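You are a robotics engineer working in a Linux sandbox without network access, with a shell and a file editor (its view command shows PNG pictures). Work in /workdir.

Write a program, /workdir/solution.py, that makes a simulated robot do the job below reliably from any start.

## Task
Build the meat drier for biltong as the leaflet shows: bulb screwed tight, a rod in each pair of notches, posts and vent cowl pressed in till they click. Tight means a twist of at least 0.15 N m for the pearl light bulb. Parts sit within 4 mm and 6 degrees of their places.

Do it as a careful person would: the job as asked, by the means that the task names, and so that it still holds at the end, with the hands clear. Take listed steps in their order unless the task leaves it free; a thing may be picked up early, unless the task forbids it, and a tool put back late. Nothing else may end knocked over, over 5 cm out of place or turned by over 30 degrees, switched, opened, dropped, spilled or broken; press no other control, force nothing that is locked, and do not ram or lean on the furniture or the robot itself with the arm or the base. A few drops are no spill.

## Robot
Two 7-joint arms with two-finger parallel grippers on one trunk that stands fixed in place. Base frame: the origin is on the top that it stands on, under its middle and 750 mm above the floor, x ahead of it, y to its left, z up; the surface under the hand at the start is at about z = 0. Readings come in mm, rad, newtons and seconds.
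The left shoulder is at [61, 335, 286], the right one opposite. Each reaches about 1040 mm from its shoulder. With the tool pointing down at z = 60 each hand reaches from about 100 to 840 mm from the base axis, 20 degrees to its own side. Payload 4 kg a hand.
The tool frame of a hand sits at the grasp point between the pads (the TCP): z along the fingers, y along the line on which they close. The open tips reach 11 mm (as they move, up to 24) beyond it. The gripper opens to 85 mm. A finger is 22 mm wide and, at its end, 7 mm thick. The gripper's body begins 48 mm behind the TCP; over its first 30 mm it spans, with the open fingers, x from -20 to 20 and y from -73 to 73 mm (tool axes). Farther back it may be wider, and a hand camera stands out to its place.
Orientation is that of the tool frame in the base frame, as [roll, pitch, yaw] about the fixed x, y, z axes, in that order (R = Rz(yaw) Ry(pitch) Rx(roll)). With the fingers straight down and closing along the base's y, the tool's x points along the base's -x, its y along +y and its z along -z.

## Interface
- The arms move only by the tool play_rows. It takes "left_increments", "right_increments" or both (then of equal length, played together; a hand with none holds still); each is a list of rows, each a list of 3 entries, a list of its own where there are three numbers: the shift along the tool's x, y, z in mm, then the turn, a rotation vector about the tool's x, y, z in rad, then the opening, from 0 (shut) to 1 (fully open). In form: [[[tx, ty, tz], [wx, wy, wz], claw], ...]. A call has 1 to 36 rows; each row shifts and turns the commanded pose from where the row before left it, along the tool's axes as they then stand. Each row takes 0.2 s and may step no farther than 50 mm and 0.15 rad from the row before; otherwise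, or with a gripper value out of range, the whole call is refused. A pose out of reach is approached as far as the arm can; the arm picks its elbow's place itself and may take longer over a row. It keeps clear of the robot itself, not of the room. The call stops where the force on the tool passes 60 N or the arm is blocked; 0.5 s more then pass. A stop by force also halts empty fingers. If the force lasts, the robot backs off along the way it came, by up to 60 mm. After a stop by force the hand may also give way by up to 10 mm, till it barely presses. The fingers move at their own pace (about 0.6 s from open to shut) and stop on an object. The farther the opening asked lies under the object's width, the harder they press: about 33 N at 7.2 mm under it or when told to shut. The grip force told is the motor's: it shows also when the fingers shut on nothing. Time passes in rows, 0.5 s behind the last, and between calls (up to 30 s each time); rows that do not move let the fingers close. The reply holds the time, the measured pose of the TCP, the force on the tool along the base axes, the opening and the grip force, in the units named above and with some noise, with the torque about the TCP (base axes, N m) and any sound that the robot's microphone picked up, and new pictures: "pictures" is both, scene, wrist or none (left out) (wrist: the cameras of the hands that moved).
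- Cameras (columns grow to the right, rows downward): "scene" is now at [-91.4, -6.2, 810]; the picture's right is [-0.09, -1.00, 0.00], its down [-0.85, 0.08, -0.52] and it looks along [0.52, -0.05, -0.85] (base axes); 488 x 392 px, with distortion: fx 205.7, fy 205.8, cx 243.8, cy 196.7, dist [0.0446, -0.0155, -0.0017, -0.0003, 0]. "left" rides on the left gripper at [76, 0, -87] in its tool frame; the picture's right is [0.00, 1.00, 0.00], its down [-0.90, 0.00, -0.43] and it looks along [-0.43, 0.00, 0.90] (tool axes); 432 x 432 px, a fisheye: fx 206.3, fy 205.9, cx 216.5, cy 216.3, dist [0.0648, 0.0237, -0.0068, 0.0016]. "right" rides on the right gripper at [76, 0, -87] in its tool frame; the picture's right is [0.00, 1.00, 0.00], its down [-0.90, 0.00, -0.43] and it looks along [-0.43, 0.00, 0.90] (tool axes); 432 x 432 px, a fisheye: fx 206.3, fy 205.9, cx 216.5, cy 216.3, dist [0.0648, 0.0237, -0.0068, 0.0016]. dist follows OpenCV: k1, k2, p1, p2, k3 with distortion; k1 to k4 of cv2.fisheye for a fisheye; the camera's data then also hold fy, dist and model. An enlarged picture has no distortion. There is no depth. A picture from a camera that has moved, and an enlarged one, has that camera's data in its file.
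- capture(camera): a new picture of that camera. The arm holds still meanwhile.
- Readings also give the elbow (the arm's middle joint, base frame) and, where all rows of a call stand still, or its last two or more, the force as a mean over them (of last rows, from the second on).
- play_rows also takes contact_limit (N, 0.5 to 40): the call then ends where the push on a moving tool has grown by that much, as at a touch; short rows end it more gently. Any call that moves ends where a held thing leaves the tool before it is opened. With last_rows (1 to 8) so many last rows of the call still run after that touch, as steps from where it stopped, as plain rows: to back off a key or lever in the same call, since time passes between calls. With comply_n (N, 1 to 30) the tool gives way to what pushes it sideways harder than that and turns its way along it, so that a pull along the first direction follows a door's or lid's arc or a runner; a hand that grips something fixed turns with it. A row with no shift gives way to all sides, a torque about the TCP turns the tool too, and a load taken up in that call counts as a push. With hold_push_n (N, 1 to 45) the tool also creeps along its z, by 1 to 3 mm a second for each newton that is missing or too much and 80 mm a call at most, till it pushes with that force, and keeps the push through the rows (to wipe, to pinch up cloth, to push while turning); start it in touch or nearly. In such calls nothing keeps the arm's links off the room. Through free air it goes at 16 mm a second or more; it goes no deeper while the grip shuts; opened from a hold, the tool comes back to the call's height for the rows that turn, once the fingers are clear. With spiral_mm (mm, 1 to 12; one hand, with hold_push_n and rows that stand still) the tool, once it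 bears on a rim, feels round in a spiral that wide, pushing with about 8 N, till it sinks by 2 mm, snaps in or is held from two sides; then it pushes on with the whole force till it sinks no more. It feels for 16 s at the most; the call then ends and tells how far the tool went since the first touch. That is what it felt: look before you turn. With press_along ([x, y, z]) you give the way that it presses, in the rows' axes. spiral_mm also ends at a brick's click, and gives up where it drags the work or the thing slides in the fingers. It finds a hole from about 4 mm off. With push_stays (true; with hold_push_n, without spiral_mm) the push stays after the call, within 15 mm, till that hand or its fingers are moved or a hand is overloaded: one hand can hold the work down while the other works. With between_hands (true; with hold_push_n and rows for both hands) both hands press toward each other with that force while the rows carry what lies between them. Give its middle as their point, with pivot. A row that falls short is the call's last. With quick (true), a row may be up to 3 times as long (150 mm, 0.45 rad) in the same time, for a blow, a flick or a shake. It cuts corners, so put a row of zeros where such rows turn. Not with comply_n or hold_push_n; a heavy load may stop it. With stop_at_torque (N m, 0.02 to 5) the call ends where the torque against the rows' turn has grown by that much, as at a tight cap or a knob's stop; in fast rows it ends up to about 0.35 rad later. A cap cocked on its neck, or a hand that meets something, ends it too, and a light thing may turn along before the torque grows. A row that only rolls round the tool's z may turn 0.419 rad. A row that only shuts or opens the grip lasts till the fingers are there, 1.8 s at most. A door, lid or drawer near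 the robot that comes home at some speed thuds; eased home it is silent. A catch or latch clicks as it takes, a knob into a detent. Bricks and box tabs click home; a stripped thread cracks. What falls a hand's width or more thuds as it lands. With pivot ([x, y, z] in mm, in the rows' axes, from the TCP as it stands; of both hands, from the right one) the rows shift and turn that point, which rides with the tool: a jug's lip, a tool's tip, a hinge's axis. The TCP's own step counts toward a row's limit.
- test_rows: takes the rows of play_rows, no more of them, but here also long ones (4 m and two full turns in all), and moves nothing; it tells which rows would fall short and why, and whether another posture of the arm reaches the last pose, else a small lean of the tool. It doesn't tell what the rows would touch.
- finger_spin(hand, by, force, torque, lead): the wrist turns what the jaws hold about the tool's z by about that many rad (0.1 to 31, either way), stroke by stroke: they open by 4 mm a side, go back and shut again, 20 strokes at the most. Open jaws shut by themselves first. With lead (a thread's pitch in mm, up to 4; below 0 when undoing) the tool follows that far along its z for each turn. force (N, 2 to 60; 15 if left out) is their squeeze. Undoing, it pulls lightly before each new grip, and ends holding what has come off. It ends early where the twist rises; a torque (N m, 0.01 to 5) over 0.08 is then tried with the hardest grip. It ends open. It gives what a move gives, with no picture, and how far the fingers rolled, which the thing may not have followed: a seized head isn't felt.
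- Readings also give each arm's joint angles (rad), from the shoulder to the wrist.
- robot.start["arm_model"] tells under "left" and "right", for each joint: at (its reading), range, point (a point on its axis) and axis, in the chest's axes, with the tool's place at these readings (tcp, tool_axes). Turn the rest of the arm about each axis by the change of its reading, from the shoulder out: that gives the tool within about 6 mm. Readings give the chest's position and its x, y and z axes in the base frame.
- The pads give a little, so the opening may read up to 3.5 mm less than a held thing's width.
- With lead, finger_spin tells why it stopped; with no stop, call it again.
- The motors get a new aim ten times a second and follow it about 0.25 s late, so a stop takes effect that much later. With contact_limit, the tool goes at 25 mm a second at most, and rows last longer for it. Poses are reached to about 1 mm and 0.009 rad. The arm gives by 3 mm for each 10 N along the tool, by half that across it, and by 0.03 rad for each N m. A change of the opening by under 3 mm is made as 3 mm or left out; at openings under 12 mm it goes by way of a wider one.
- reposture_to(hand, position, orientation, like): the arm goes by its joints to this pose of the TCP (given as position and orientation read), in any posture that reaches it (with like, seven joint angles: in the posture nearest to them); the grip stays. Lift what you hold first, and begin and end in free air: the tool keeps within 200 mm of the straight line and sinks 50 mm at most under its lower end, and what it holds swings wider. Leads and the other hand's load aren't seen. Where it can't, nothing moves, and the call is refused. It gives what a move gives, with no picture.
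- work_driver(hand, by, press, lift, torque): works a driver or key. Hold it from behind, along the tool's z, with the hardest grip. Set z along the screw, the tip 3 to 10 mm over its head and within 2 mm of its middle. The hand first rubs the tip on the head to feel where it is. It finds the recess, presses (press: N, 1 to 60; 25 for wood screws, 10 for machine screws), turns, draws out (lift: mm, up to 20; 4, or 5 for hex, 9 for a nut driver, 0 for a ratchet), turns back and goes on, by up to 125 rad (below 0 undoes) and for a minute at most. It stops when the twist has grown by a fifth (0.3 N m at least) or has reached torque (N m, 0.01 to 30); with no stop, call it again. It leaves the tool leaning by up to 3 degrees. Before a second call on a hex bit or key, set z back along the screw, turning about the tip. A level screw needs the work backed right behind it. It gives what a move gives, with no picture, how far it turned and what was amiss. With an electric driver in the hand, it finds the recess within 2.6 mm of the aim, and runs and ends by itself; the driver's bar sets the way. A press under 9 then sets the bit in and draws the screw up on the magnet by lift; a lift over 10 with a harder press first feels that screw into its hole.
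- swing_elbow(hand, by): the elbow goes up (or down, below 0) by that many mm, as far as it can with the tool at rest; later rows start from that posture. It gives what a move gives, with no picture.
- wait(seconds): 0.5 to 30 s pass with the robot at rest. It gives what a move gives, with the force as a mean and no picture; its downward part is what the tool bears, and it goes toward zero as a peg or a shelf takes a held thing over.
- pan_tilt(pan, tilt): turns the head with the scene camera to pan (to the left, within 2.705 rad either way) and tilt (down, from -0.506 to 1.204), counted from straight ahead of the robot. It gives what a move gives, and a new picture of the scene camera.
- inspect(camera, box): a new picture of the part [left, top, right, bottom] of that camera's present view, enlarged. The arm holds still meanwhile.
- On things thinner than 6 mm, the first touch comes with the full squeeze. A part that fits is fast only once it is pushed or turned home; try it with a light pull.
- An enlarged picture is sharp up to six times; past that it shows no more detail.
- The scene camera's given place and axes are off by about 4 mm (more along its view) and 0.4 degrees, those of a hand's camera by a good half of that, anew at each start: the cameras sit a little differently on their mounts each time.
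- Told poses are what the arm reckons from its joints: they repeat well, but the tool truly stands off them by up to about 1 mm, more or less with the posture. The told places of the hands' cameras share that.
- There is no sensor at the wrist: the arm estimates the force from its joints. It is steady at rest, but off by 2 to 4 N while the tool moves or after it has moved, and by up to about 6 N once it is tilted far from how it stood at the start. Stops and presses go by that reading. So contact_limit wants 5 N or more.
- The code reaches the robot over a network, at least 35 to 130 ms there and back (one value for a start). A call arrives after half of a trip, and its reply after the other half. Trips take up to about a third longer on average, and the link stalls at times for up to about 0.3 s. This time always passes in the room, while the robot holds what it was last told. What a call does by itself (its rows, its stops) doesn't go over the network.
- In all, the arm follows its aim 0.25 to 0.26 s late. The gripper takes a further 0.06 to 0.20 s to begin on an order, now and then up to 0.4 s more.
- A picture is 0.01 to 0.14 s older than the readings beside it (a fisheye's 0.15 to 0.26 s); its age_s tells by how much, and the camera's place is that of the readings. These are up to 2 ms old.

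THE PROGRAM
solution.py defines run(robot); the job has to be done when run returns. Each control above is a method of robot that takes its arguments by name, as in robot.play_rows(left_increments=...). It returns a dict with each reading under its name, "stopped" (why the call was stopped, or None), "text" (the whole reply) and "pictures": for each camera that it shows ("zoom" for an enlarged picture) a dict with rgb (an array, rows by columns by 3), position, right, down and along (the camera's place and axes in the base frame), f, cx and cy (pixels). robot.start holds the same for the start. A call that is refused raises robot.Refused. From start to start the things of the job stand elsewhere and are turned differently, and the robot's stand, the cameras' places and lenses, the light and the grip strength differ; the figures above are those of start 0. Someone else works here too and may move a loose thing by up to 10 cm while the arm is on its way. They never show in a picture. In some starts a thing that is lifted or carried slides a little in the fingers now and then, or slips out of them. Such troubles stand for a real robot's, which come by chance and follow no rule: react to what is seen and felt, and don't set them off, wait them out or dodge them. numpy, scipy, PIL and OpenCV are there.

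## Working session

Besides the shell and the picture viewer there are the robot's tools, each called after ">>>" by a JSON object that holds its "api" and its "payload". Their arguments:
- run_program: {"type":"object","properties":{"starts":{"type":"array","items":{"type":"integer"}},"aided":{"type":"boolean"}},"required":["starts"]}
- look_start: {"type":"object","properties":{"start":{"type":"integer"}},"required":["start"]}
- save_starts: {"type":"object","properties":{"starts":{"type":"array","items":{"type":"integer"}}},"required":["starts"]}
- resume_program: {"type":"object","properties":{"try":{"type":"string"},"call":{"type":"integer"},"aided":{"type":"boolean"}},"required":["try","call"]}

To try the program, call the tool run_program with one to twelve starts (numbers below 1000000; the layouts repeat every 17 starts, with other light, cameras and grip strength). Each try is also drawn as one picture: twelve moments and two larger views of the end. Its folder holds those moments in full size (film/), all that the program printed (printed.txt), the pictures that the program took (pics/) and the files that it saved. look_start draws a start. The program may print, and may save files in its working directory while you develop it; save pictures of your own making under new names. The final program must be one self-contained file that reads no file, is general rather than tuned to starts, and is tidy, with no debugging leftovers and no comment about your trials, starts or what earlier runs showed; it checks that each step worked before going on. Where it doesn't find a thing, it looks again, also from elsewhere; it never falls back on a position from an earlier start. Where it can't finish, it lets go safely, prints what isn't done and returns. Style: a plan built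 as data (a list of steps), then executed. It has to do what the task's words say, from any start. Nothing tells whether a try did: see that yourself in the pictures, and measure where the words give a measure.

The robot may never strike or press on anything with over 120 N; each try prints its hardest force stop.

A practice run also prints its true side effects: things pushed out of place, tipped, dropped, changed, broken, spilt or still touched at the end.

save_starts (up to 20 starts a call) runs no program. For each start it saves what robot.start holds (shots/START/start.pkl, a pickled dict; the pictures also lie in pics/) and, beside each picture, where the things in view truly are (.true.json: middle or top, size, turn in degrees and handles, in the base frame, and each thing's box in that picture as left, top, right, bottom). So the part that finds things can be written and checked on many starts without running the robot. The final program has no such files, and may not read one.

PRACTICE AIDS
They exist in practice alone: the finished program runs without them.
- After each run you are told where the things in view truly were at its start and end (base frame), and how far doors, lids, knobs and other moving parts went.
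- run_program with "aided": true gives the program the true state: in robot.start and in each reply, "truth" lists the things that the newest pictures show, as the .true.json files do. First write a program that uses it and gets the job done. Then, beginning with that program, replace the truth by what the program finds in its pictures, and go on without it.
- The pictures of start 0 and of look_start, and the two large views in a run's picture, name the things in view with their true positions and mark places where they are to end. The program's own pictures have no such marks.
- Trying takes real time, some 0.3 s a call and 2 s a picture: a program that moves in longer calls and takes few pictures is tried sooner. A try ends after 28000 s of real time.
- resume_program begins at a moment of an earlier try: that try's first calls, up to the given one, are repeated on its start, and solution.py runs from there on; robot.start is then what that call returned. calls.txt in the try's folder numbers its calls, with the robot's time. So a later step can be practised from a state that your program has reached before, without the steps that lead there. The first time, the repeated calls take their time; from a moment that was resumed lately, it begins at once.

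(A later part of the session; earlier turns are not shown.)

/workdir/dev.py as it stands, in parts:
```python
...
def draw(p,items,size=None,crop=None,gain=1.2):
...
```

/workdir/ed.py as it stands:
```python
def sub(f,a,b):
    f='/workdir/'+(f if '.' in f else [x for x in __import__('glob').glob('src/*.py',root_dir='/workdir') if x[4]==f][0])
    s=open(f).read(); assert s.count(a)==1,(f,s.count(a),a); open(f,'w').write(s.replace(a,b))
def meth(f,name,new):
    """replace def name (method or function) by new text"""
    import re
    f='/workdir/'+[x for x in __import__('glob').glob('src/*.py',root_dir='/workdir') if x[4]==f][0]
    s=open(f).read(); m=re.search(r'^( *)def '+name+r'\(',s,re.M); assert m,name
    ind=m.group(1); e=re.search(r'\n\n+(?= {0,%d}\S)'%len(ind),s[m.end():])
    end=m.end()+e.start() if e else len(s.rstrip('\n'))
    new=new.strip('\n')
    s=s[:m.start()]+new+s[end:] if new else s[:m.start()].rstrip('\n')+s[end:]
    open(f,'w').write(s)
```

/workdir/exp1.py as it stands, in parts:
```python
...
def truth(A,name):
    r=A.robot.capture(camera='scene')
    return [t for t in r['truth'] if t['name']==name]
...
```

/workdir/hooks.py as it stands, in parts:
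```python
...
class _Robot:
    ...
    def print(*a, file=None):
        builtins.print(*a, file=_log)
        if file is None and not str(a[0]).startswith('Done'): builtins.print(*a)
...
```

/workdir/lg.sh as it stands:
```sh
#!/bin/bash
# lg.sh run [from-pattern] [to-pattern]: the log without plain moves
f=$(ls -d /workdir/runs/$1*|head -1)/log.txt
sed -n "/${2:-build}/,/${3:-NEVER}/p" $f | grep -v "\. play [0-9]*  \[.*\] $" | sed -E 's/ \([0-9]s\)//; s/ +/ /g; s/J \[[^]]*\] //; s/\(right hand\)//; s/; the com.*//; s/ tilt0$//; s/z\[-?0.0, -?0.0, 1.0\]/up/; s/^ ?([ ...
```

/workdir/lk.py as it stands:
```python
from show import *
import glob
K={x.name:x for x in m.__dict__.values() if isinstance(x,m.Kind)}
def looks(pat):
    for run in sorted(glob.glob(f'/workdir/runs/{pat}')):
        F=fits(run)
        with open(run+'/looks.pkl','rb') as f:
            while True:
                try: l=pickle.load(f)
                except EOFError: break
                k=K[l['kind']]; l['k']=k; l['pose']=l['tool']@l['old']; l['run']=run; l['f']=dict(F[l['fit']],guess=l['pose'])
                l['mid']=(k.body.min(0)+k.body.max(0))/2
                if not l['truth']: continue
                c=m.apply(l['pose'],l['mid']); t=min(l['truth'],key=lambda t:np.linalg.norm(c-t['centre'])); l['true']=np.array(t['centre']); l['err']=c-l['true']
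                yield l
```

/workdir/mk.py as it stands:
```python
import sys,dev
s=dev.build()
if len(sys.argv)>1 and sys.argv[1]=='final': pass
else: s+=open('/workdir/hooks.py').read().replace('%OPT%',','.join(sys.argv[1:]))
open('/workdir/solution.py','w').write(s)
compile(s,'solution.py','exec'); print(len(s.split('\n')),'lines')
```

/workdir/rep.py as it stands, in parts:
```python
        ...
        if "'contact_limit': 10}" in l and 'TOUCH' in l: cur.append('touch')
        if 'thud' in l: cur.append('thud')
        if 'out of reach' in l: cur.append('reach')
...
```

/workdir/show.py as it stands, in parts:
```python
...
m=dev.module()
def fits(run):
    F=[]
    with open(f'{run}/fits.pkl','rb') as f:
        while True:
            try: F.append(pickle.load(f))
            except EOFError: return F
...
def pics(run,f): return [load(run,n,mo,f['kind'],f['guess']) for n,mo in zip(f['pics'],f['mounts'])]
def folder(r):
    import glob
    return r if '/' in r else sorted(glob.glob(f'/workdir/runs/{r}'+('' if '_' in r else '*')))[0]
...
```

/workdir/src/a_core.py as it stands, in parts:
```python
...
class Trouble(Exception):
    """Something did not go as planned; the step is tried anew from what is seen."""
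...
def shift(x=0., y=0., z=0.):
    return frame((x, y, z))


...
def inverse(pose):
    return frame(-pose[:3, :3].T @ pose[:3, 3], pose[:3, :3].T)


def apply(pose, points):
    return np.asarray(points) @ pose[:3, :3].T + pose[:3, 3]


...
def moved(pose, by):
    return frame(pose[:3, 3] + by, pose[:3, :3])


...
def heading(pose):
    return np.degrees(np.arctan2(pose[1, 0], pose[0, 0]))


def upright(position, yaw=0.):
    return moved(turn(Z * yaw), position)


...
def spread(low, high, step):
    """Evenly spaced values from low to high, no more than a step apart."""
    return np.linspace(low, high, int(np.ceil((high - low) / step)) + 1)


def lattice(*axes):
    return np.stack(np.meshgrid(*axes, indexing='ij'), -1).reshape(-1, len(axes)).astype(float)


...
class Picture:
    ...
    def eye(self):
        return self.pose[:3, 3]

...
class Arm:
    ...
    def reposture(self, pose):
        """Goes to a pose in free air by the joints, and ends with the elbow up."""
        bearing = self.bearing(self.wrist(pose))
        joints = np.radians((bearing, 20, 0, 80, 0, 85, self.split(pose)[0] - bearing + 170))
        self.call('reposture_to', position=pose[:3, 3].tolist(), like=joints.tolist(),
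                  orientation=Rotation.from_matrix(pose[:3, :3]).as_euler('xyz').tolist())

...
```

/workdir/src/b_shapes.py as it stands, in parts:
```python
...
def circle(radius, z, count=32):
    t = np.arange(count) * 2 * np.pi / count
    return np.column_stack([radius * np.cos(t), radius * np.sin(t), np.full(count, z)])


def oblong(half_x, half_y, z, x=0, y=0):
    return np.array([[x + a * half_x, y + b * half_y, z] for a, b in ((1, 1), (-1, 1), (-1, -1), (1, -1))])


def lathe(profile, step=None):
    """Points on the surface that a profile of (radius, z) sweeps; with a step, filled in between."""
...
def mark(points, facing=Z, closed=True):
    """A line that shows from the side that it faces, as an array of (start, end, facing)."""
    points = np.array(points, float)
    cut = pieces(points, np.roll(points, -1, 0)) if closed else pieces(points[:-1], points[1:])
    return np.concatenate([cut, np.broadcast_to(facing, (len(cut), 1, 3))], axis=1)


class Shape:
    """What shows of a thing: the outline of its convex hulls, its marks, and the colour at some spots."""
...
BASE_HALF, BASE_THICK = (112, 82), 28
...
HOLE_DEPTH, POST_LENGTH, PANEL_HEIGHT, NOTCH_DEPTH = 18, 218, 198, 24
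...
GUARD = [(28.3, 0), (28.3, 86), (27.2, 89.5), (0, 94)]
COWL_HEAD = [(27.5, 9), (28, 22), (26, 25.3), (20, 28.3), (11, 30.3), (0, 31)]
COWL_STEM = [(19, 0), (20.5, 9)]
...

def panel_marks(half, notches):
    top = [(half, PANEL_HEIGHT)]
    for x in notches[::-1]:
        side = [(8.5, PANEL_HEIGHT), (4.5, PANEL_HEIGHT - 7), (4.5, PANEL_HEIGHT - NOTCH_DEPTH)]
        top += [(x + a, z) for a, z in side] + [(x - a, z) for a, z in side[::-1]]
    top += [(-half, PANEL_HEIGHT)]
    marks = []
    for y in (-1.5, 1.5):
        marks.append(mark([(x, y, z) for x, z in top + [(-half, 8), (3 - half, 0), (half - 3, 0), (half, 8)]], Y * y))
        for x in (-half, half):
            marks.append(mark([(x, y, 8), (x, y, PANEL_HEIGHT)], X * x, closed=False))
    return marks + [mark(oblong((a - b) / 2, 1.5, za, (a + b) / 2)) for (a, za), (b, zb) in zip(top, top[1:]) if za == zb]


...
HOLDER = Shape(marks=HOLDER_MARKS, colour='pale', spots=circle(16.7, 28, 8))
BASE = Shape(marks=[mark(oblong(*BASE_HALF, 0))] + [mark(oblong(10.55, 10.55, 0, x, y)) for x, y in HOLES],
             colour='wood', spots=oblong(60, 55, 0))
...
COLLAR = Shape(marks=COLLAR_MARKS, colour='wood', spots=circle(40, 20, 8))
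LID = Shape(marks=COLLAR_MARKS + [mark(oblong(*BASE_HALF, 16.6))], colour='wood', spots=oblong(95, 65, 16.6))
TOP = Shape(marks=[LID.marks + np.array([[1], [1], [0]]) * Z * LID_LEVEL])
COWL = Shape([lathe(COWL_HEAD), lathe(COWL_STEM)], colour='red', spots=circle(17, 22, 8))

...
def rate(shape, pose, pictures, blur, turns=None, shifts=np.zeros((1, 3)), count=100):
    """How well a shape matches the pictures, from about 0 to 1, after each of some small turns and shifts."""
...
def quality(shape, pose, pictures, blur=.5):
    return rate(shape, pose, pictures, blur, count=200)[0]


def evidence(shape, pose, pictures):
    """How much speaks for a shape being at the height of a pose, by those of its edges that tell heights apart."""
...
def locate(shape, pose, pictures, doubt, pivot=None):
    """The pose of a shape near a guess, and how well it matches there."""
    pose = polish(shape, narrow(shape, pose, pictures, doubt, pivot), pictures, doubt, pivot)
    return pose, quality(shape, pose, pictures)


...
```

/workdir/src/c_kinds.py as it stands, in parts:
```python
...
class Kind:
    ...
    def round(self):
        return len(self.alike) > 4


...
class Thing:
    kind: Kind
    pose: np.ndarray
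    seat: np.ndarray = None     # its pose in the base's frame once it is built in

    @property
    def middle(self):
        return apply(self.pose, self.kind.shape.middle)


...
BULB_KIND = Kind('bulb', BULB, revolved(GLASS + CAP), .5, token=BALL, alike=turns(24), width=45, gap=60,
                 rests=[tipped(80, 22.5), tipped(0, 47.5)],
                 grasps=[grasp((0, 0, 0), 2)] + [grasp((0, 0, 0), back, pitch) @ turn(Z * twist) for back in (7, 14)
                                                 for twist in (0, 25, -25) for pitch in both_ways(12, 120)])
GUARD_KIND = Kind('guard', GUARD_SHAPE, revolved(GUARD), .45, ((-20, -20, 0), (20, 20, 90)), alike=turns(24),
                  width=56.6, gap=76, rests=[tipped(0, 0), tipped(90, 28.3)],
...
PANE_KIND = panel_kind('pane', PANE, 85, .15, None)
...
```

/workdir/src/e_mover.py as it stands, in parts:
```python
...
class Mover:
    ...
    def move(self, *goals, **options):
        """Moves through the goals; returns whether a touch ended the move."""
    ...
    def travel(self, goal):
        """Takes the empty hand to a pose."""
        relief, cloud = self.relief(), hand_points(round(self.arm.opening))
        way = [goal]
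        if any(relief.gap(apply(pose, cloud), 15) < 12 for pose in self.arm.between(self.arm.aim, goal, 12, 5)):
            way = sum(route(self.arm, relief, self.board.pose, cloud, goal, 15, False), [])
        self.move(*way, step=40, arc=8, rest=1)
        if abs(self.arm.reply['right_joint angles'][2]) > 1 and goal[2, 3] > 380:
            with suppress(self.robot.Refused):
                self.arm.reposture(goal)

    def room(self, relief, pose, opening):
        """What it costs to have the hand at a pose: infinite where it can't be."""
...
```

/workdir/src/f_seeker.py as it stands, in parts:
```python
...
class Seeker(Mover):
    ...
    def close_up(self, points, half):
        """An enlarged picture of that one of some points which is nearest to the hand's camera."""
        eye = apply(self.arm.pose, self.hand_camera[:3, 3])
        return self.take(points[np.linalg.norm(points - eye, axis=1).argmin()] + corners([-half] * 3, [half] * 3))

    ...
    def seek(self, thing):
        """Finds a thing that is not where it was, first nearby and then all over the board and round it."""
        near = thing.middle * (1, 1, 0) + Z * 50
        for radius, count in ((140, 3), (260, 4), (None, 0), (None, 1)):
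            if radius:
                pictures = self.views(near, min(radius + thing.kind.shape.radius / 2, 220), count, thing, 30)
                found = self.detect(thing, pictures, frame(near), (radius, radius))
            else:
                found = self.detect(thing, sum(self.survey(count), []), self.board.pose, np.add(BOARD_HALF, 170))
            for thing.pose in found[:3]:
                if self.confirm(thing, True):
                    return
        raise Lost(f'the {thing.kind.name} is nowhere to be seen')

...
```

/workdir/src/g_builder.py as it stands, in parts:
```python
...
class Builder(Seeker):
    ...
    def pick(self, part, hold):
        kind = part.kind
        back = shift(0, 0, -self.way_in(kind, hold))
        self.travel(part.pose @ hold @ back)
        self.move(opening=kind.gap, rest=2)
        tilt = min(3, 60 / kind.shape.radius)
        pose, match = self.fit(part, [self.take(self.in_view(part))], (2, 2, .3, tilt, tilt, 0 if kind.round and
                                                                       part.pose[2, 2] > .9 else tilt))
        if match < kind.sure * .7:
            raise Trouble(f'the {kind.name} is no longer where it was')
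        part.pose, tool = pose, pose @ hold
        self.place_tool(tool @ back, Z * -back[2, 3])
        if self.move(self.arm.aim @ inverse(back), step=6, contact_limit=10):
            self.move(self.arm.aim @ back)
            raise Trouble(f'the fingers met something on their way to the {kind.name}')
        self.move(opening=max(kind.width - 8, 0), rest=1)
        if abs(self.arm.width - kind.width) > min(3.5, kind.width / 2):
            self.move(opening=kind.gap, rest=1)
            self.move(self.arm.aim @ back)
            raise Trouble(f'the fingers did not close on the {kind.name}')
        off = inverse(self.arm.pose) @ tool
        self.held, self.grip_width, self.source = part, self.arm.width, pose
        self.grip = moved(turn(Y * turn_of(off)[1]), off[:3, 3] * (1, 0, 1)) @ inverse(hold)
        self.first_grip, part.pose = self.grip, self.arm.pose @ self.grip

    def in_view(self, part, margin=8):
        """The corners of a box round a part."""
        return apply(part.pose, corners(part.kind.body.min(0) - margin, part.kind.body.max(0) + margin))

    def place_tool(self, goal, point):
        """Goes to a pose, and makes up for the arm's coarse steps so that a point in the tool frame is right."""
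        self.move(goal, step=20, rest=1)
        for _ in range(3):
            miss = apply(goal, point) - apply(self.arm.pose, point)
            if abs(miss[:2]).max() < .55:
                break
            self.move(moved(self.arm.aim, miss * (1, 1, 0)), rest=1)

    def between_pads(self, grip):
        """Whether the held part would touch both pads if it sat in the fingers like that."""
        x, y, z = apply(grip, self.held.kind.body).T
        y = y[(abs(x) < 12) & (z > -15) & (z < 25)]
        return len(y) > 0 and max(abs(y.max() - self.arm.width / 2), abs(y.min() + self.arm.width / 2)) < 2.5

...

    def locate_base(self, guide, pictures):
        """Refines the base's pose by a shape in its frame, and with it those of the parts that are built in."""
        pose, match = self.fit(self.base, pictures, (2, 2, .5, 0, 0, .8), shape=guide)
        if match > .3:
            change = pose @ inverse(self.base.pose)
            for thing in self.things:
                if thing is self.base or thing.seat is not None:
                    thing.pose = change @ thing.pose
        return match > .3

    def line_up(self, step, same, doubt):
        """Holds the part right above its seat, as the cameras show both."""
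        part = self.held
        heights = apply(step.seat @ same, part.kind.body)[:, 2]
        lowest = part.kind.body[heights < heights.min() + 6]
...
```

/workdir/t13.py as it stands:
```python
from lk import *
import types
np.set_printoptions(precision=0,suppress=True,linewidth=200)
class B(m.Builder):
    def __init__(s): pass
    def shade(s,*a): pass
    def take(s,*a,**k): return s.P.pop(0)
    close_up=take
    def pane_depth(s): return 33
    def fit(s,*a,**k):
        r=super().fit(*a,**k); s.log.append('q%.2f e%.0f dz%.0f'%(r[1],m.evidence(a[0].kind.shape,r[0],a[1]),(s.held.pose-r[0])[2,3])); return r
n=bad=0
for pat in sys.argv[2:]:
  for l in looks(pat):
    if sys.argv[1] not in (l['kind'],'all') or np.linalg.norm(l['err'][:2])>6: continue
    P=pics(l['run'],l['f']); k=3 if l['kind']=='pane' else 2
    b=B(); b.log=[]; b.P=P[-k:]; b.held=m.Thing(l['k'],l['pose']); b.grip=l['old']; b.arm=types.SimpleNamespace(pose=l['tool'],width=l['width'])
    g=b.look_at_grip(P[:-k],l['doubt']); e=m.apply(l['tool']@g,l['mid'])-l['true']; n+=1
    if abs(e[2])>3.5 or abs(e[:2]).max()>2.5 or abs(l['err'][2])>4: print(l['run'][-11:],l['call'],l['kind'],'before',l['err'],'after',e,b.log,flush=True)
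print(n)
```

```bash
cd /workdir; cat > e3.py <<'EOF'
from ed import *
sub('b',"COWL_HEAD = [(27.5, 9), (28, 22), (26, 25.3), (20, 28.3), (11, 30.3), (0, 31)]","COWL_HEAD = [(27.5, 9), (28, 24), (25.8, 27.1), (19.5, 29.7), (10, 31.5), (0, 32)]")
sub('b',"COWL = Shape([lathe(COWL_HEAD), lathe(COWL_STEM)], colour='red', spots=circle(17, 22, 8))","COWL = Shape([lathe(COWL_HEAD), lathe(COWL_STEM)], [mark(circle(28, 24))], 'red', circle(17, 24, 8))")
sub('b',"""def panel_marks(half, notches):""","""def plate_marks(low, high):
    \"\"\"The edges of the base or the lid.\"\"\"
    top, bottom = oblong(*BASE_HALF, high), oblong(*BASE_HALF, low)
    return [mark(top)] + [mark(bottom[[k - 1, k]], side, False) for k, side in enumerate((X, Y, -X, -Y))]


def panel_marks(half, notches):""")
sub('b',"BASE = Shape(marks=[mark(oblong(*BASE_HALF, 0))] + [","BASE = Shape(marks=plate_marks(-BASE_THICK, 0) + [")
sub('b',"COLLAR_MARKS + [mark(oblong(*BASE_HALF, 16.6))]","COLLAR_MARKS + plate_marks(0, 16.6)")
sub('c',"((-20, -20, 0), (20, 20, 90))","((-27, -27, 0), (27, 27, 91))")
sub('c',"""    seat: np.ndarray = None     # its pose in the base's frame once it is built in
""","""    seat: np.ndarray = None     # its pose in the base's frame once it is built in
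    hidden: bool = False        # whether the hand's camera has missed it just before a grasp at this place
""")
sub('g',"""        if match < kind.sure * .7:
            raise Trouble(f'the {kind.name} is no longer where it was')
        part.pose, tool = pose, pose @ hold
""","""        if match > kind.sure * .7:
            part.pose = pose
        elif not part.hidden:
            part.hidden = True
            raise Trouble(f'the {kind.name} does not show where it was')
        part.hidden, tool = False, part.pose @ hold
""")
sub('g',"self.source = part, self.arm.width, pose","self.source = part, self.arm.width, part.pose")
sub('f',"""        near = thing.middle * (1, 1, 0) + Z * 50
""","""        near, thing.hidden = thing.middle * (1, 1, 0) + Z * 50, False
""")
sub('g',"""        self.move(goal, step=20, rest=1)
        for _ in range(3):""","""        if self.move(goal, step=20, rest=1, contact_limit=20):
            raise Trouble('something is in the way')
        for _ in range(3):""")
meth('g','look_at_grip','''
    def likelier(self, pictures, fit, other):
        """Of two fits of the held part, the first, unless the other is clearly better and between the pads."""
        shape, (pose, match), (rival, better) = self.held.kind.shape, fit, other
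        gain = evidence(shape, rival, pictures) - max(evidence(shape, pose, pictures), 15)
        clear = better > match + .12 or gain > 30 and better > match - .08
        return other if clear and self.between_pads(inverse(self.arm.pose) @ rival) else fit

    def look_at_grip(self, pictures=(), doubt=1):
        """How the held part now sits in the fingers, as the cameras show it."""
        part, tool, shape = self.held, self.arm.pose, self.held.kind.shape
        pictures = [*pictures, self.take(self.in_view(part)), self.take(self.in_view(part, 25), 'scene')]
        first = part.pose
        if part.kind is PANE_KIND:
            pictures.append(self.close_up(apply(part.pose, part.kind.body), 11))
            drop = -apply(self.grip, Z * PANEL_HEIGHT)[2] - self.pane_depth()
            first = moved(first, tool[:3, 2] * min(drop, 35)) if drop > 8 else first
        pivot, roll = tool @ shift(0, 0, 8), 2 if part.kind is BULB_KIND else .2
        tilt = min(15, 30000 / shape.radius ** 2) * doubt
        near, wide = (.7 * doubt, .4, doubt, roll, tilt / 5, roll), (2, .4, 8, roll, min(tilt, 20), roll)
        fit = self.likelier(pictures, self.fit(part, pictures, near, first, pivot),
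                            self.fit(part, pictures, wide, moved(first, -Z * 8), pivot))
        level = moved(fit[0], tool[:3, 2] * ((part.pose - fit[0])[:3, 3] @ tool[:3, 2]))
        axis = level[:3, 2] if level[2, 2] > .9 else Z
        dropped = max((moved(level, -axis * by) for by in spread(0, 51, .75)),
                      key=lambda guess: evidence(shape, guess, pictures))
        pose, match = self.likelier(pictures, fit, self.fit(part, pictures, near, dropped, pivot))
        return inverse(tool) @ (pose if match > part.kind.sure / 2 else first)
''')
meth('g','locate_base','''
    def locate_base(self, guide, pictures):
        """Refines the base's pose by a shape in its frame, and with it those of the parts that are built in."""
        old, shifts = self.base.pose, lattice(spread(-8, 8, 1), spread(-8, 8, 1), [0])
        self.shade(pictures, self.base)
        scores = rate(guide, old, pictures, .7, shifts=shifts, count=200) - .008 * np.linalg.norm(shifts, axis=1)
        pose, match = self.fit(self.base, pictures, (1, 1, .5, 0, 0, .8), moved(old, shifts[scores.argmax()]), shape=guide)
        if match > .3:
            self.base.pose = pose
            for thing in self.things:
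                if thing.seat is not None:
                    thing.pose = pose @ inverse(old) @ thing.pose
        return match > .3
''')
sub('rep.py',"if 'thud' in l:","if 'passed its limit' in l and re.match(r' *\\d+ ',l): cur.append('FORCE')\n        if 'thud' in l:")
EOF
python3 e3.py; cat > t21.py <<'EOF'
from show import *
import glob
np.set_printoptions(precision=1,suppress=True,linewidth=200)
class B(m.Builder):
    def __init__(s): s.things=[]
    def shade(s,*a): pass
import sys
E={}
for run in sorted(glob.glob('runs/030*')):
    for i,f in enumerate(fits(run)):
        if f['shape'] not in ('BASE','TOP','FRAME') or f['doubt'][0]!=2 or abs(np.linalg.det(f['guess'][:3,:3])-1)>1e-3: continue
        P=pics(run,f); t=P[-1].truth['drier base'][0]['centre']
        b=B(); b.base=m.Thing(m.BASE_KIND,f['guess']); b.locate_base(getattr(m,f['shape']),P)
        e0,e1=(p[:3,3]-(t[0],t[1],40) for p in (f['pose'],b.base.pose)); E.setdefault(f['shape'],[]).append((e0,e1))
        if max(abs(e0).max(),abs(e1).max())>2: print(run[5:],i,f['shape'],e0,e1,round(m.quality(getattr(m,f['shape']),b.base.pose,P),2))
for k,v in E.items(): print(k,len(v),np.sqrt((np.array(v)**2).mean(0)).round(2).tolist())
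EOF
python3 t21.py > v/t21.txt & python3 t13.py all '030_start[136]' '028*' | cut -c1-170; wait; cat v/t21.txt
```

```text
/030_start1 174 post before [-1. -0. 17.] after [-0. -1.  1.] ['q0.66 e23 dz-0', 'q0.63 e87 dz16', 'q0.64 e86 dz16']
/030_start1 178 post before [-1.  0. 17.] after [-1. -0.  1.] ['q0.70 e29 dz-2', 'q0.62 e41 dz12', 'q0.65 e97 dz15']
/030_start1 181 post before [-1.  1. 16.] after [-1. -0. -0.] ['q0.68 e4 dz-0', 'q0.64 e86 dz16', 'q0.64 e85 dz16']
/030_start1 186 post before [-1.  1. 16.] after [-1. -0.  1.] ['q0.62 e35 dz-2', 'q0.60 e116 dz15', 'q0.60 e113 dz15']
/030_start1 280 end panel before [ 1.  1. 13.] after [ 0. -0. -1.] ['q0.18 e-134 dz1', 'q0.64 e249 dz14', 'q0.66 e244 dz14']
/030_start1 385 pane before [-1.  1.  4.] after [-0. -0.  2.] ['q0.56 e152 dz2', 'q0.50 e14 dz13', 'q0.56 e149 dz3']
/030_start1 392 pane before [-1.  1.  3.] after [-0.  0.  5.] ['q0.55 e73 dz-2', 'q0.53 e78 dz0', 'q0.56 e103 dz-1']
/030_start1 483 rod before [-2.  1. -1.] after [ 0.  2. -6.] ['q0.59 e571 dz0', 'q0.59 e653 dz5', 'q0.58 e665 dz4']
/030_start1 615 cowl before [2. 0. 4.] after [ 0. -1.  1.] ['q0.56 e585 dz3', 'q0.55 e582 dz3', 'q0.56 e582 dz3']
/030_start3 244 post before [ 3. -1. 15.] after [0. 0. 0.] ['q0.70 e42 dz-2', 'q0.71 e106 dz11', 'q0.70 e148 dz15']
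/030_start3 340 post before [0. 0. 3.] after [ 0. -0.  4.] ['q0.63 e27 dz-1', 'q0.63 e27 dz-1', 'q0.63 e27 dz-1']
/030_start3 356 post before [ 1. -0.  3.] after [ 0. -0.  4.] ['q0.63 e24 dz-1', 'q0.63 e24 dz-1', 'q0.63 e24 dz-1']
/030_start3 366 post before [0. 0. 4.] after [0. 0. 4.] ['q0.74 e27 dz-0', 'q0.74 e26 dz0', 'q0.74 e27 dz-0']
/030_start3 369 post before [0. 0. 4.] after [1. 1. 4.] ['q0.68 e10 dz0', 'q0.68 e4 dz4', 'q0.68 e11 dz2']
/030_start3 390 post before [-1.  0. 18.] after [-0. -0.  0.] ['q0.65 e18 dz0', 'q0.70 e176 dz17', 'q0.70 e177 dz18']
/030_start3 461 post before [1. 0. 3.] after [1. 0. 4.] ['q0.76 e27 dz-1', 'q0.76 e27 dz-1', 'q0.75 e27 dz2']
/030_start3 507 post before [ 0. -1.  2.] after [ 0. -1.  4.] ['q0.63 e24 dz-2', 'q0.63 e25 dz-2', 'q0.63 e24 dz-2']
/030_start3 514 post before [ 1. -1.  4.] after [ 1. -1.  4.] ['q0.62 e24 dz-0', 'q0.62 e-6 dz8', 'q0.62 e25 dz0']
/030_start3 522 post before [ 1. -0.  4.] after [0. 0. 2.] ['q0.64 e33 dz2', 'q0.63 e-7 dz9', 'q0.64 e33 dz2']
/030_start3 576 post before [ 2. -1. -4.] after [ 1. -0. -5.] ['q0.73 e19 dz1', 'q0.72 e14 dz5', 'q0.73 e19 dz1']
/030_start3 587 post before [ 1. -1.  2.] after [ 1. -1.  4.] ['q0.71 e42 dz-2', 'q0.71 e42 dz-1', 'q0.71 e40 dz-2']
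/030_start3 591 post before [1. 0. 2.] after [ 1. -0.  4.] ['q0.69 e51 dz-2', 'q0.70 e51 dz-1', 'q0.69 e51 dz-2']
/030_start3 673 post before [1. 0. 3.] after [ 1. -0.  4.] ['q0.72 e37 dz-2', 'q0.69 e37 dz-2', 'q0.67 e19 dz1']
/030_start6 172 post before [ 2. -1. 13.] after [0. 0. 2.] ['q0.53 e-8 dz-1', 'q0.72 e93 dz11', 'q0.72 e88 dz11']
/030_start6 376 pane before [-1.  2.  0.] after [-1.  1.  6.] ['q0.62 e162 dz-6', 'q0.64 e164 dz-3', 'q0.63 e117 dz-4']
/030_start6 405 pane before [ 1.  0. 27.] after [ 1.  0. 26.] ['q0.34 e-2 dz2', 'q0.39 e18 dz13', 'q0.43 e27 dz32']
/030_start6 409 pane before [-0.  1.  3.] after [-1.  1.  5.] ['q0.45 e32 dz-2', 'q0.39 e19 dz-10', 'q0.45 e32 dz-2']
/030_start6 451 pane before [ 3. -1.  1.] after [ 3. -0.  3.] ['q0.46 e152 dz-3', 'q0.46 e135 dz-5', 'q0.46 e148 dz-2']
/028_start0 65 bulb before [-1. -1.  2.] after [-4. -1.  1.] ['q0.53 e370 dz1', 'q0.52 e424 dz1', 'q0.52 e407 dz1']
/028_start0 203 post before [ 1. -0. 34.] after [ 0. -0.  2.] ['q0.54 e-33 dz-0', 'q0.61 e91 dz32', 'q0.61 e92 dz32']
/028_start0 314 end panel before [-0. -2. 21.] after [-0. -0.  0.] ['q0.17 e-89 dz1', 'q0.68 e201 dz20', 'q0.68 e198 dz20']
/028_start0 412 pane before [ 0. -2.  1.] after [ 0. -0.  4.] ['q0.55 e104 dz-4', 'q0.48 e42 dz-6', 'q0.55 e112 dz-3']
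/028_start0 559 lid before [-0. -1.  5.] after [ 0. -0. -0.] ['q0.71 e1009 dz5', 'q0.72 e1014 dz5', 'q0.72 e1049 dz5']
028_start13 172 post before [-1.  0. 15.] after [-1. -0.  1.] ['q0.68 e16 dz-1', 'q0.70 e168 dz14', 'q0.71 e166 dz14']
028_start15 145 post before [-1. -0. 37.] after [-1. -0.  0.] ['q0.63 e0 dz-1', 'q0.56 e-57 dz24', 'q0.66 e65 dz37']
332
030_start3 149 BASE [-3.6  0.8  0.5] [-3.9  1.3 -0.2] 0.6
030_start3 166 BASE [-3.2  2.9  0. ] [ 0.9 -1.1  0. ] 0.74
030_start3 170 BASE [-3.   3.1  0.2] [ 1.1 -1.   0.2] 0.72
030_start3 174 BASE [-3.2  2.9  0.2] [ 0.9 -1.2  0.1] 0.73
030_start3 178 BASE [-3.3  2.7  0.4] [ 0.8 -1.3  0.4] 0.72
030_start3 182 BASE [-3.   2.7  0.3] [ 1.  -1.2  0.3] 0.72
030_start3 204 BASE [-2.7  2.4  0.1] [ 1.1 -1.3  0.1] 0.75
030_start3 208 BASE [-2.7  2.4 -0.1] [ 1.1 -1.3 -0.2] 0.73
030_start3 212 BASE [-2.8  2.5 -0. ] [ 1.  -1.2 -0. ] 0.73
030_start3 216 BASE [-2.7  2.6 -0.5] [ 1.1 -1.2 -0.4] 0.75
030_start3 220 BASE [-2.8  2.4 -0.2] [ 1.  -1.3 -0.2] 0.74
030_start3 251 BASE [-2.4  2.4  0.3] [ 1.4 -1.3  0.2] 0.77
030_start3 255 BASE [-2.9  2.4  0. ] [ 0.9 -1.4 -0. ] 0.75
030_start3 259 BASE [-2.7  2.6  0. ] [ 1.2 -1.4 -0.1] 0.73
030_start3 263 BASE [-3.1  2.6 -0.1] [ 0.7 -1.3 -0.2] 0.75
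030_start3 267 BASE [-2.7  2.8  0. ] [ 1.1 -0.9 -0.1] 0.74
030_start3 289 BASE [-2.7  2.3  0.2] [ 1.1 -1.5  0.1] 0.76
BASE 78 [[1.5, 1.32, 0.42], [0.91, 0.85, 0.41]]
FRAME 54 [[0.55, 0.48, 0.85], [0.55, 0.48, 0.84]]
TOP 1 [[0.18, 0.77, 0.66], [0.18, 0.79, 0.58]]
```

```bash
cd /workdir; python3 show.py 030_start3 149 132; ./lg.sh 030_start3 "= 3 " "= 4 " | tail -9
```

```text
224 < fit #147 POST q0.64 [-89.4 129.2 23.5] z[-0.0, -0.01, 1.0] h-182.1 ERR[1.4 2. 1.5]
224 < fit #148 POST q0.52 [-91.1 130.2 11.8] z[-0.02, -0.0, 1.0] h-183.5 ERR[ -2. 4.2 -10.2]
224 < fit #149 BASE q0.70 [ 3.5 67.6 40.5] up h0.2 ERR[ 3.1 2. 14.5]
224 < fit #150 POST q0.61 [-88.1 126.1 23.6] z[-0.01, 0.0, 1.0] h-180.2 ERR[2. 0.5 1.6]
224 < fit #151 POST q0.55 [-86.2 127.1 29.4] z[-0.0, -0.01, 1.0] h-180.1 ERR[4.2 0.1 7.4]
224 < standing 1.2
224 < build DONE press in post 2 miss [ 2.3 -0.7 1.2] tilt 0.4
Done: press in post 2
224 > build ==================== 4 press in post 3 real 382s
```

View /workdir/v/a.png

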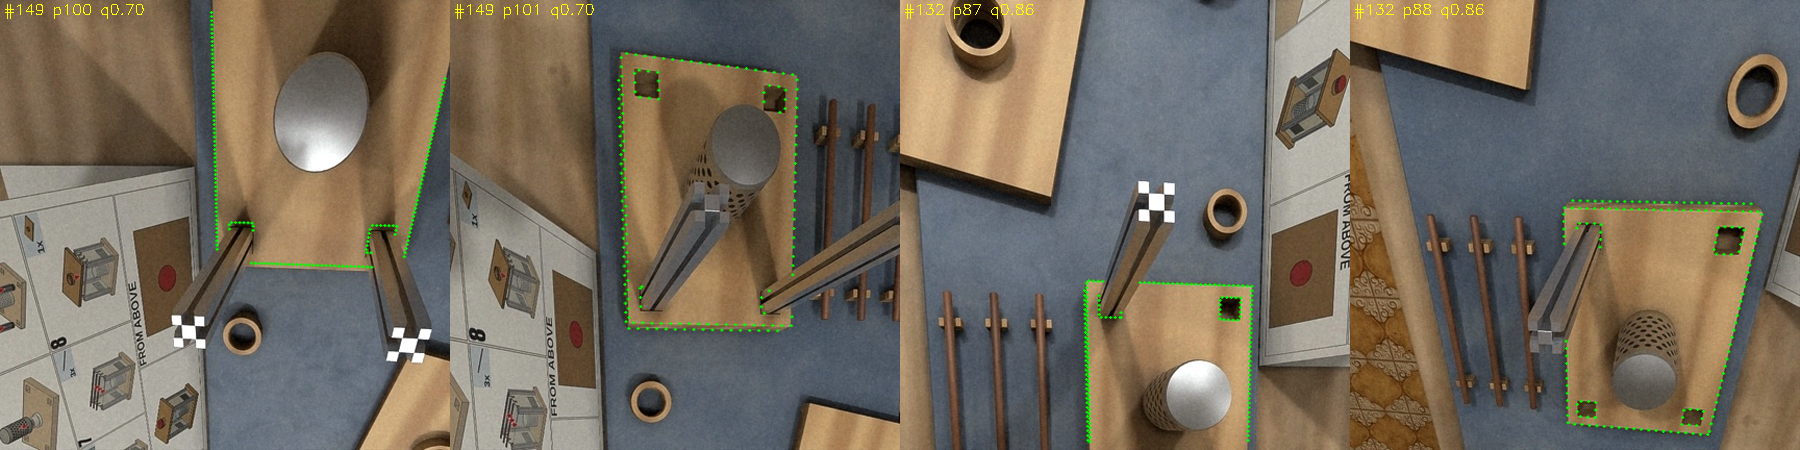

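```bash
cd /workdir; awk '$1>=217 && $1<=224' runs/030_start3/log.txt | grep -v "<" | cut -c1-170; sed -n 219,226p runs/030_start3/calls.txt | cut -c1-150; python3 - <<'EOF'
from show import *
run=folder('030_start3'); F=fits(run)
for i in (149,132,115):
  f=F[i]
  for p in pics(run,f):
    t=p.truth['drier base'][0]['centre']; g=m.upright((t[0],t[1],40),m.heading(f['pose']))
    pose,q=m.locate(m.BASE,g,[p],(3,3,0,0,0,.5)); print(i,p.number,(pose-g)[:3,3].round(1),round(q,2),p.eye.round(),p.data.get('age_s'),(p.tool[:3,2]).round(2))
EOF
```

```text
 217  457.2    . play 9 {'contact_limit': 7} [-89.2 126.9 199.5] w20.0 F [-2, 1, 3] J [-0.4, 0.5, -0.8, 1.8, 0.4, 1.1, 1.8] stopped in row 9 (right hand): TOUCH; the comm
 218  459.6    . play 9 {'hold_push_n': 25} [-89.6 125.8 198.4] w20.0 F [-5, 0, 24] J [-0.4, 0.5, -0.8, 1.8, 0.4, 1.1, 1.8]  heard: snap
 218  459.6   > release 
 219  461.4    . play 1  [-89.6 125.9 198.4] w40.4 F [-1, 1, 2] J [-0.4, 0.5, -0.8, 1.8, 0.4, 1.1, 1.8] 
 220  462.7    . play 4  [-89.8 127.7 266.1] w40.4 F [0, 1, 0] J [-0.4, 0.4, -0.9, 1.6, 0.3, 1.2, 1.9] 
 221  464.7   . play 6  [-82.   71.7 419.9] w40.4 F [-2, 0, 0] J [0.1, 0.5, -0.8, 1.1, 0.6, 1.9, 1.7] 
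 223  466.8   . play 6  [-244.7  175.9  376.3] w40.4 F [-3, 0, 2] J [-0.7, 0.7, -0.9, 1.0, 0.1, 1.8, 2.3] 
 224  466.8  > build ==================== 4 press in post 3 real 382s
219 461.4 s play_rows
220 462.7 s play_rows
221 464.7 s play_rows
222 464.7 s inspect
223 466.8 s play_rows
224 466.8 s inspect
225 471.8 s play_rows
226 471.9 s inspect
149 100 [-0.7 -1.4  0. ] 0.77 [ 431. -125.  484.] 0.221 [ 0.07 -0.32 -0.94]
149 101 [-4.2  0.9  0. ] 0.6 [ 485. -373.  483.] 0.219 [-0.07  0.34 -0.94]
132 87 [ 0.3 -1.1 -0. ] 0.8 [502. -44. 481.] 0.199 [ 0.11 -0.32 -0.94]
132 88 [ 0.3 -1.9  0. ] 0.8 [ 587. -283.  481.] 0.22 [-0.11  0.32 -0.94]
115 74 [-0.5 -0.8 -0. ] 0.86 [399. -64. 336.] 0.226 [ 0.08 -0.15 -0.99]
115 75 [ 0.3 -0.9  0. ] 0.86 [ 479. -222.  336.] 0.201 [-0.08  0.16 -0.98]
```

```bash
cd /workdir; python3 - <<'EOF'
from show import *
run=folder('030_start3'); F=fits(run); f=F[149]; p=pics(run,f)[1]
t=p.truth['drier base'][0]['centre']; g=m.upright((t[0],t[1]-1,40),135)
pose,q=m.locate(m.BASE,g,[p],(3,3,0,0,0,.5)); print(m.quality(m.BASE,g,[p]),q)
ims=[dev.draw(p,[(m.BASE,x)],900,(g[:3,3],135)) for x in (g,pose)]; cv2.imwrite('v/a.png',np.hstack(ims))
EOF
```

```text
0.4755666326662185 0.596868100058426
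```

View /workdir/v/a.png

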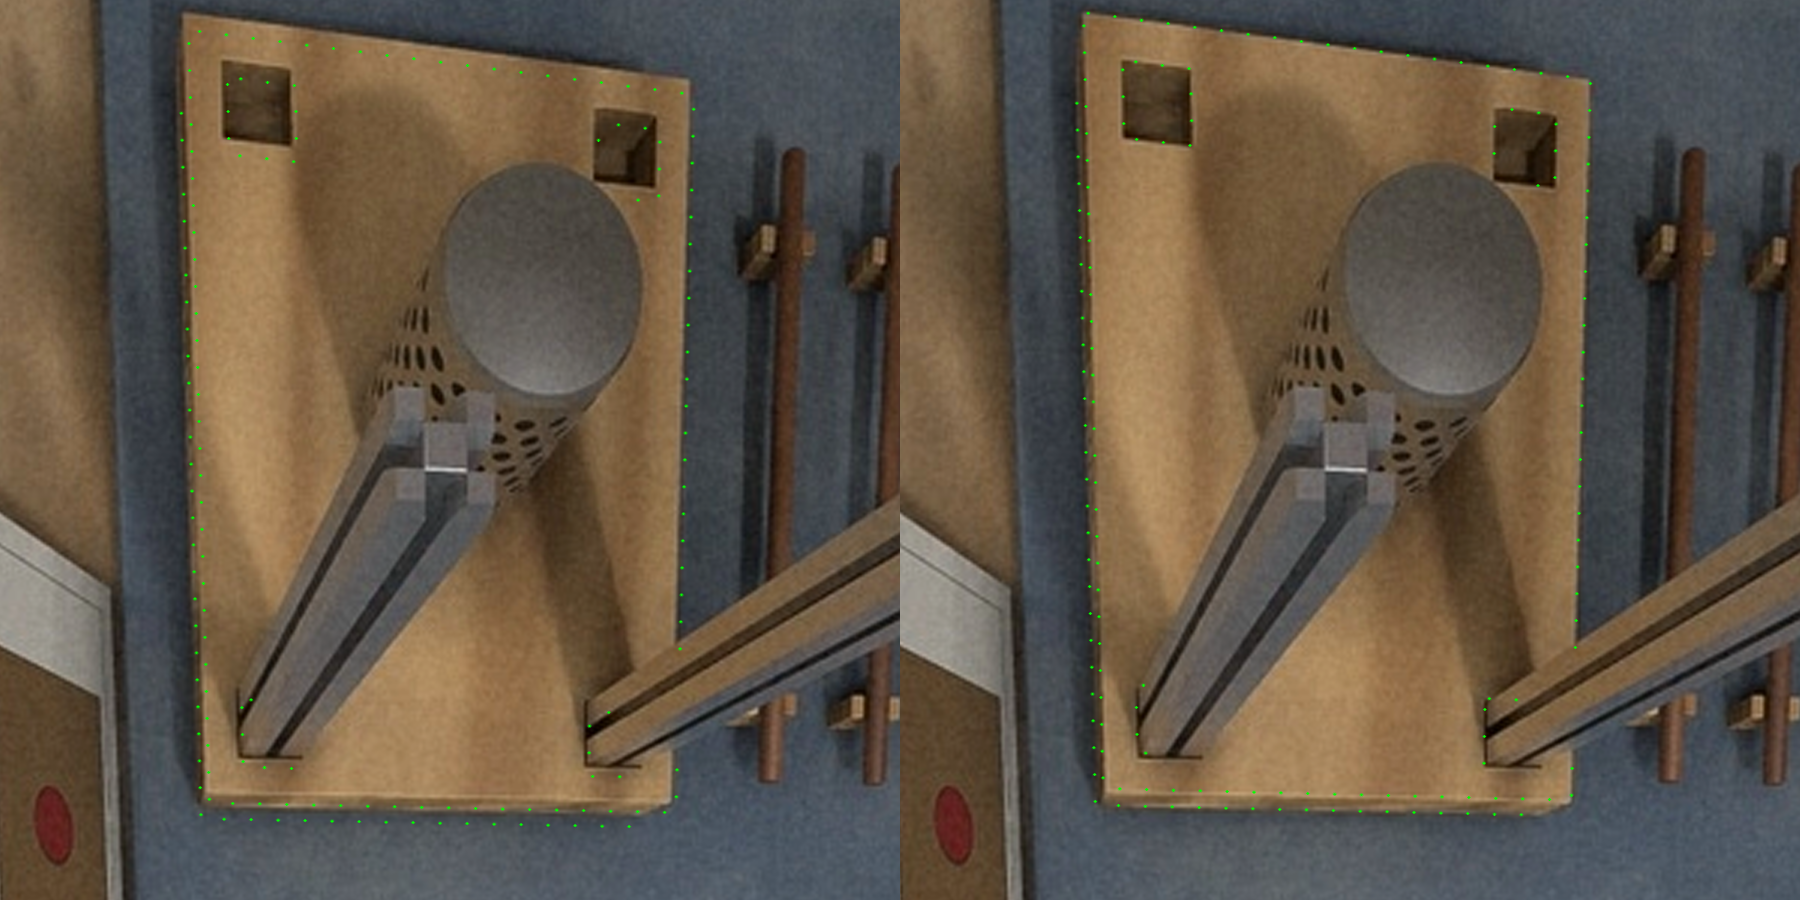

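```bash
cd /workdir; python3 - <<'EOF'
from ed import *
sub('e',"self.move(*way, step=40, arc=8, rest=1)","self.move(*way, step=40, arc=8, rest=4)")
sub('e',"""                self.arm.reposture(goal)
""","""                self.arm.reposture(goal)
                self.move(rest=3)
""")
EOF
python3 mk.py; rm -rf runs/02[0-5]*/k*.pkl
```

```text
1740 lines
```

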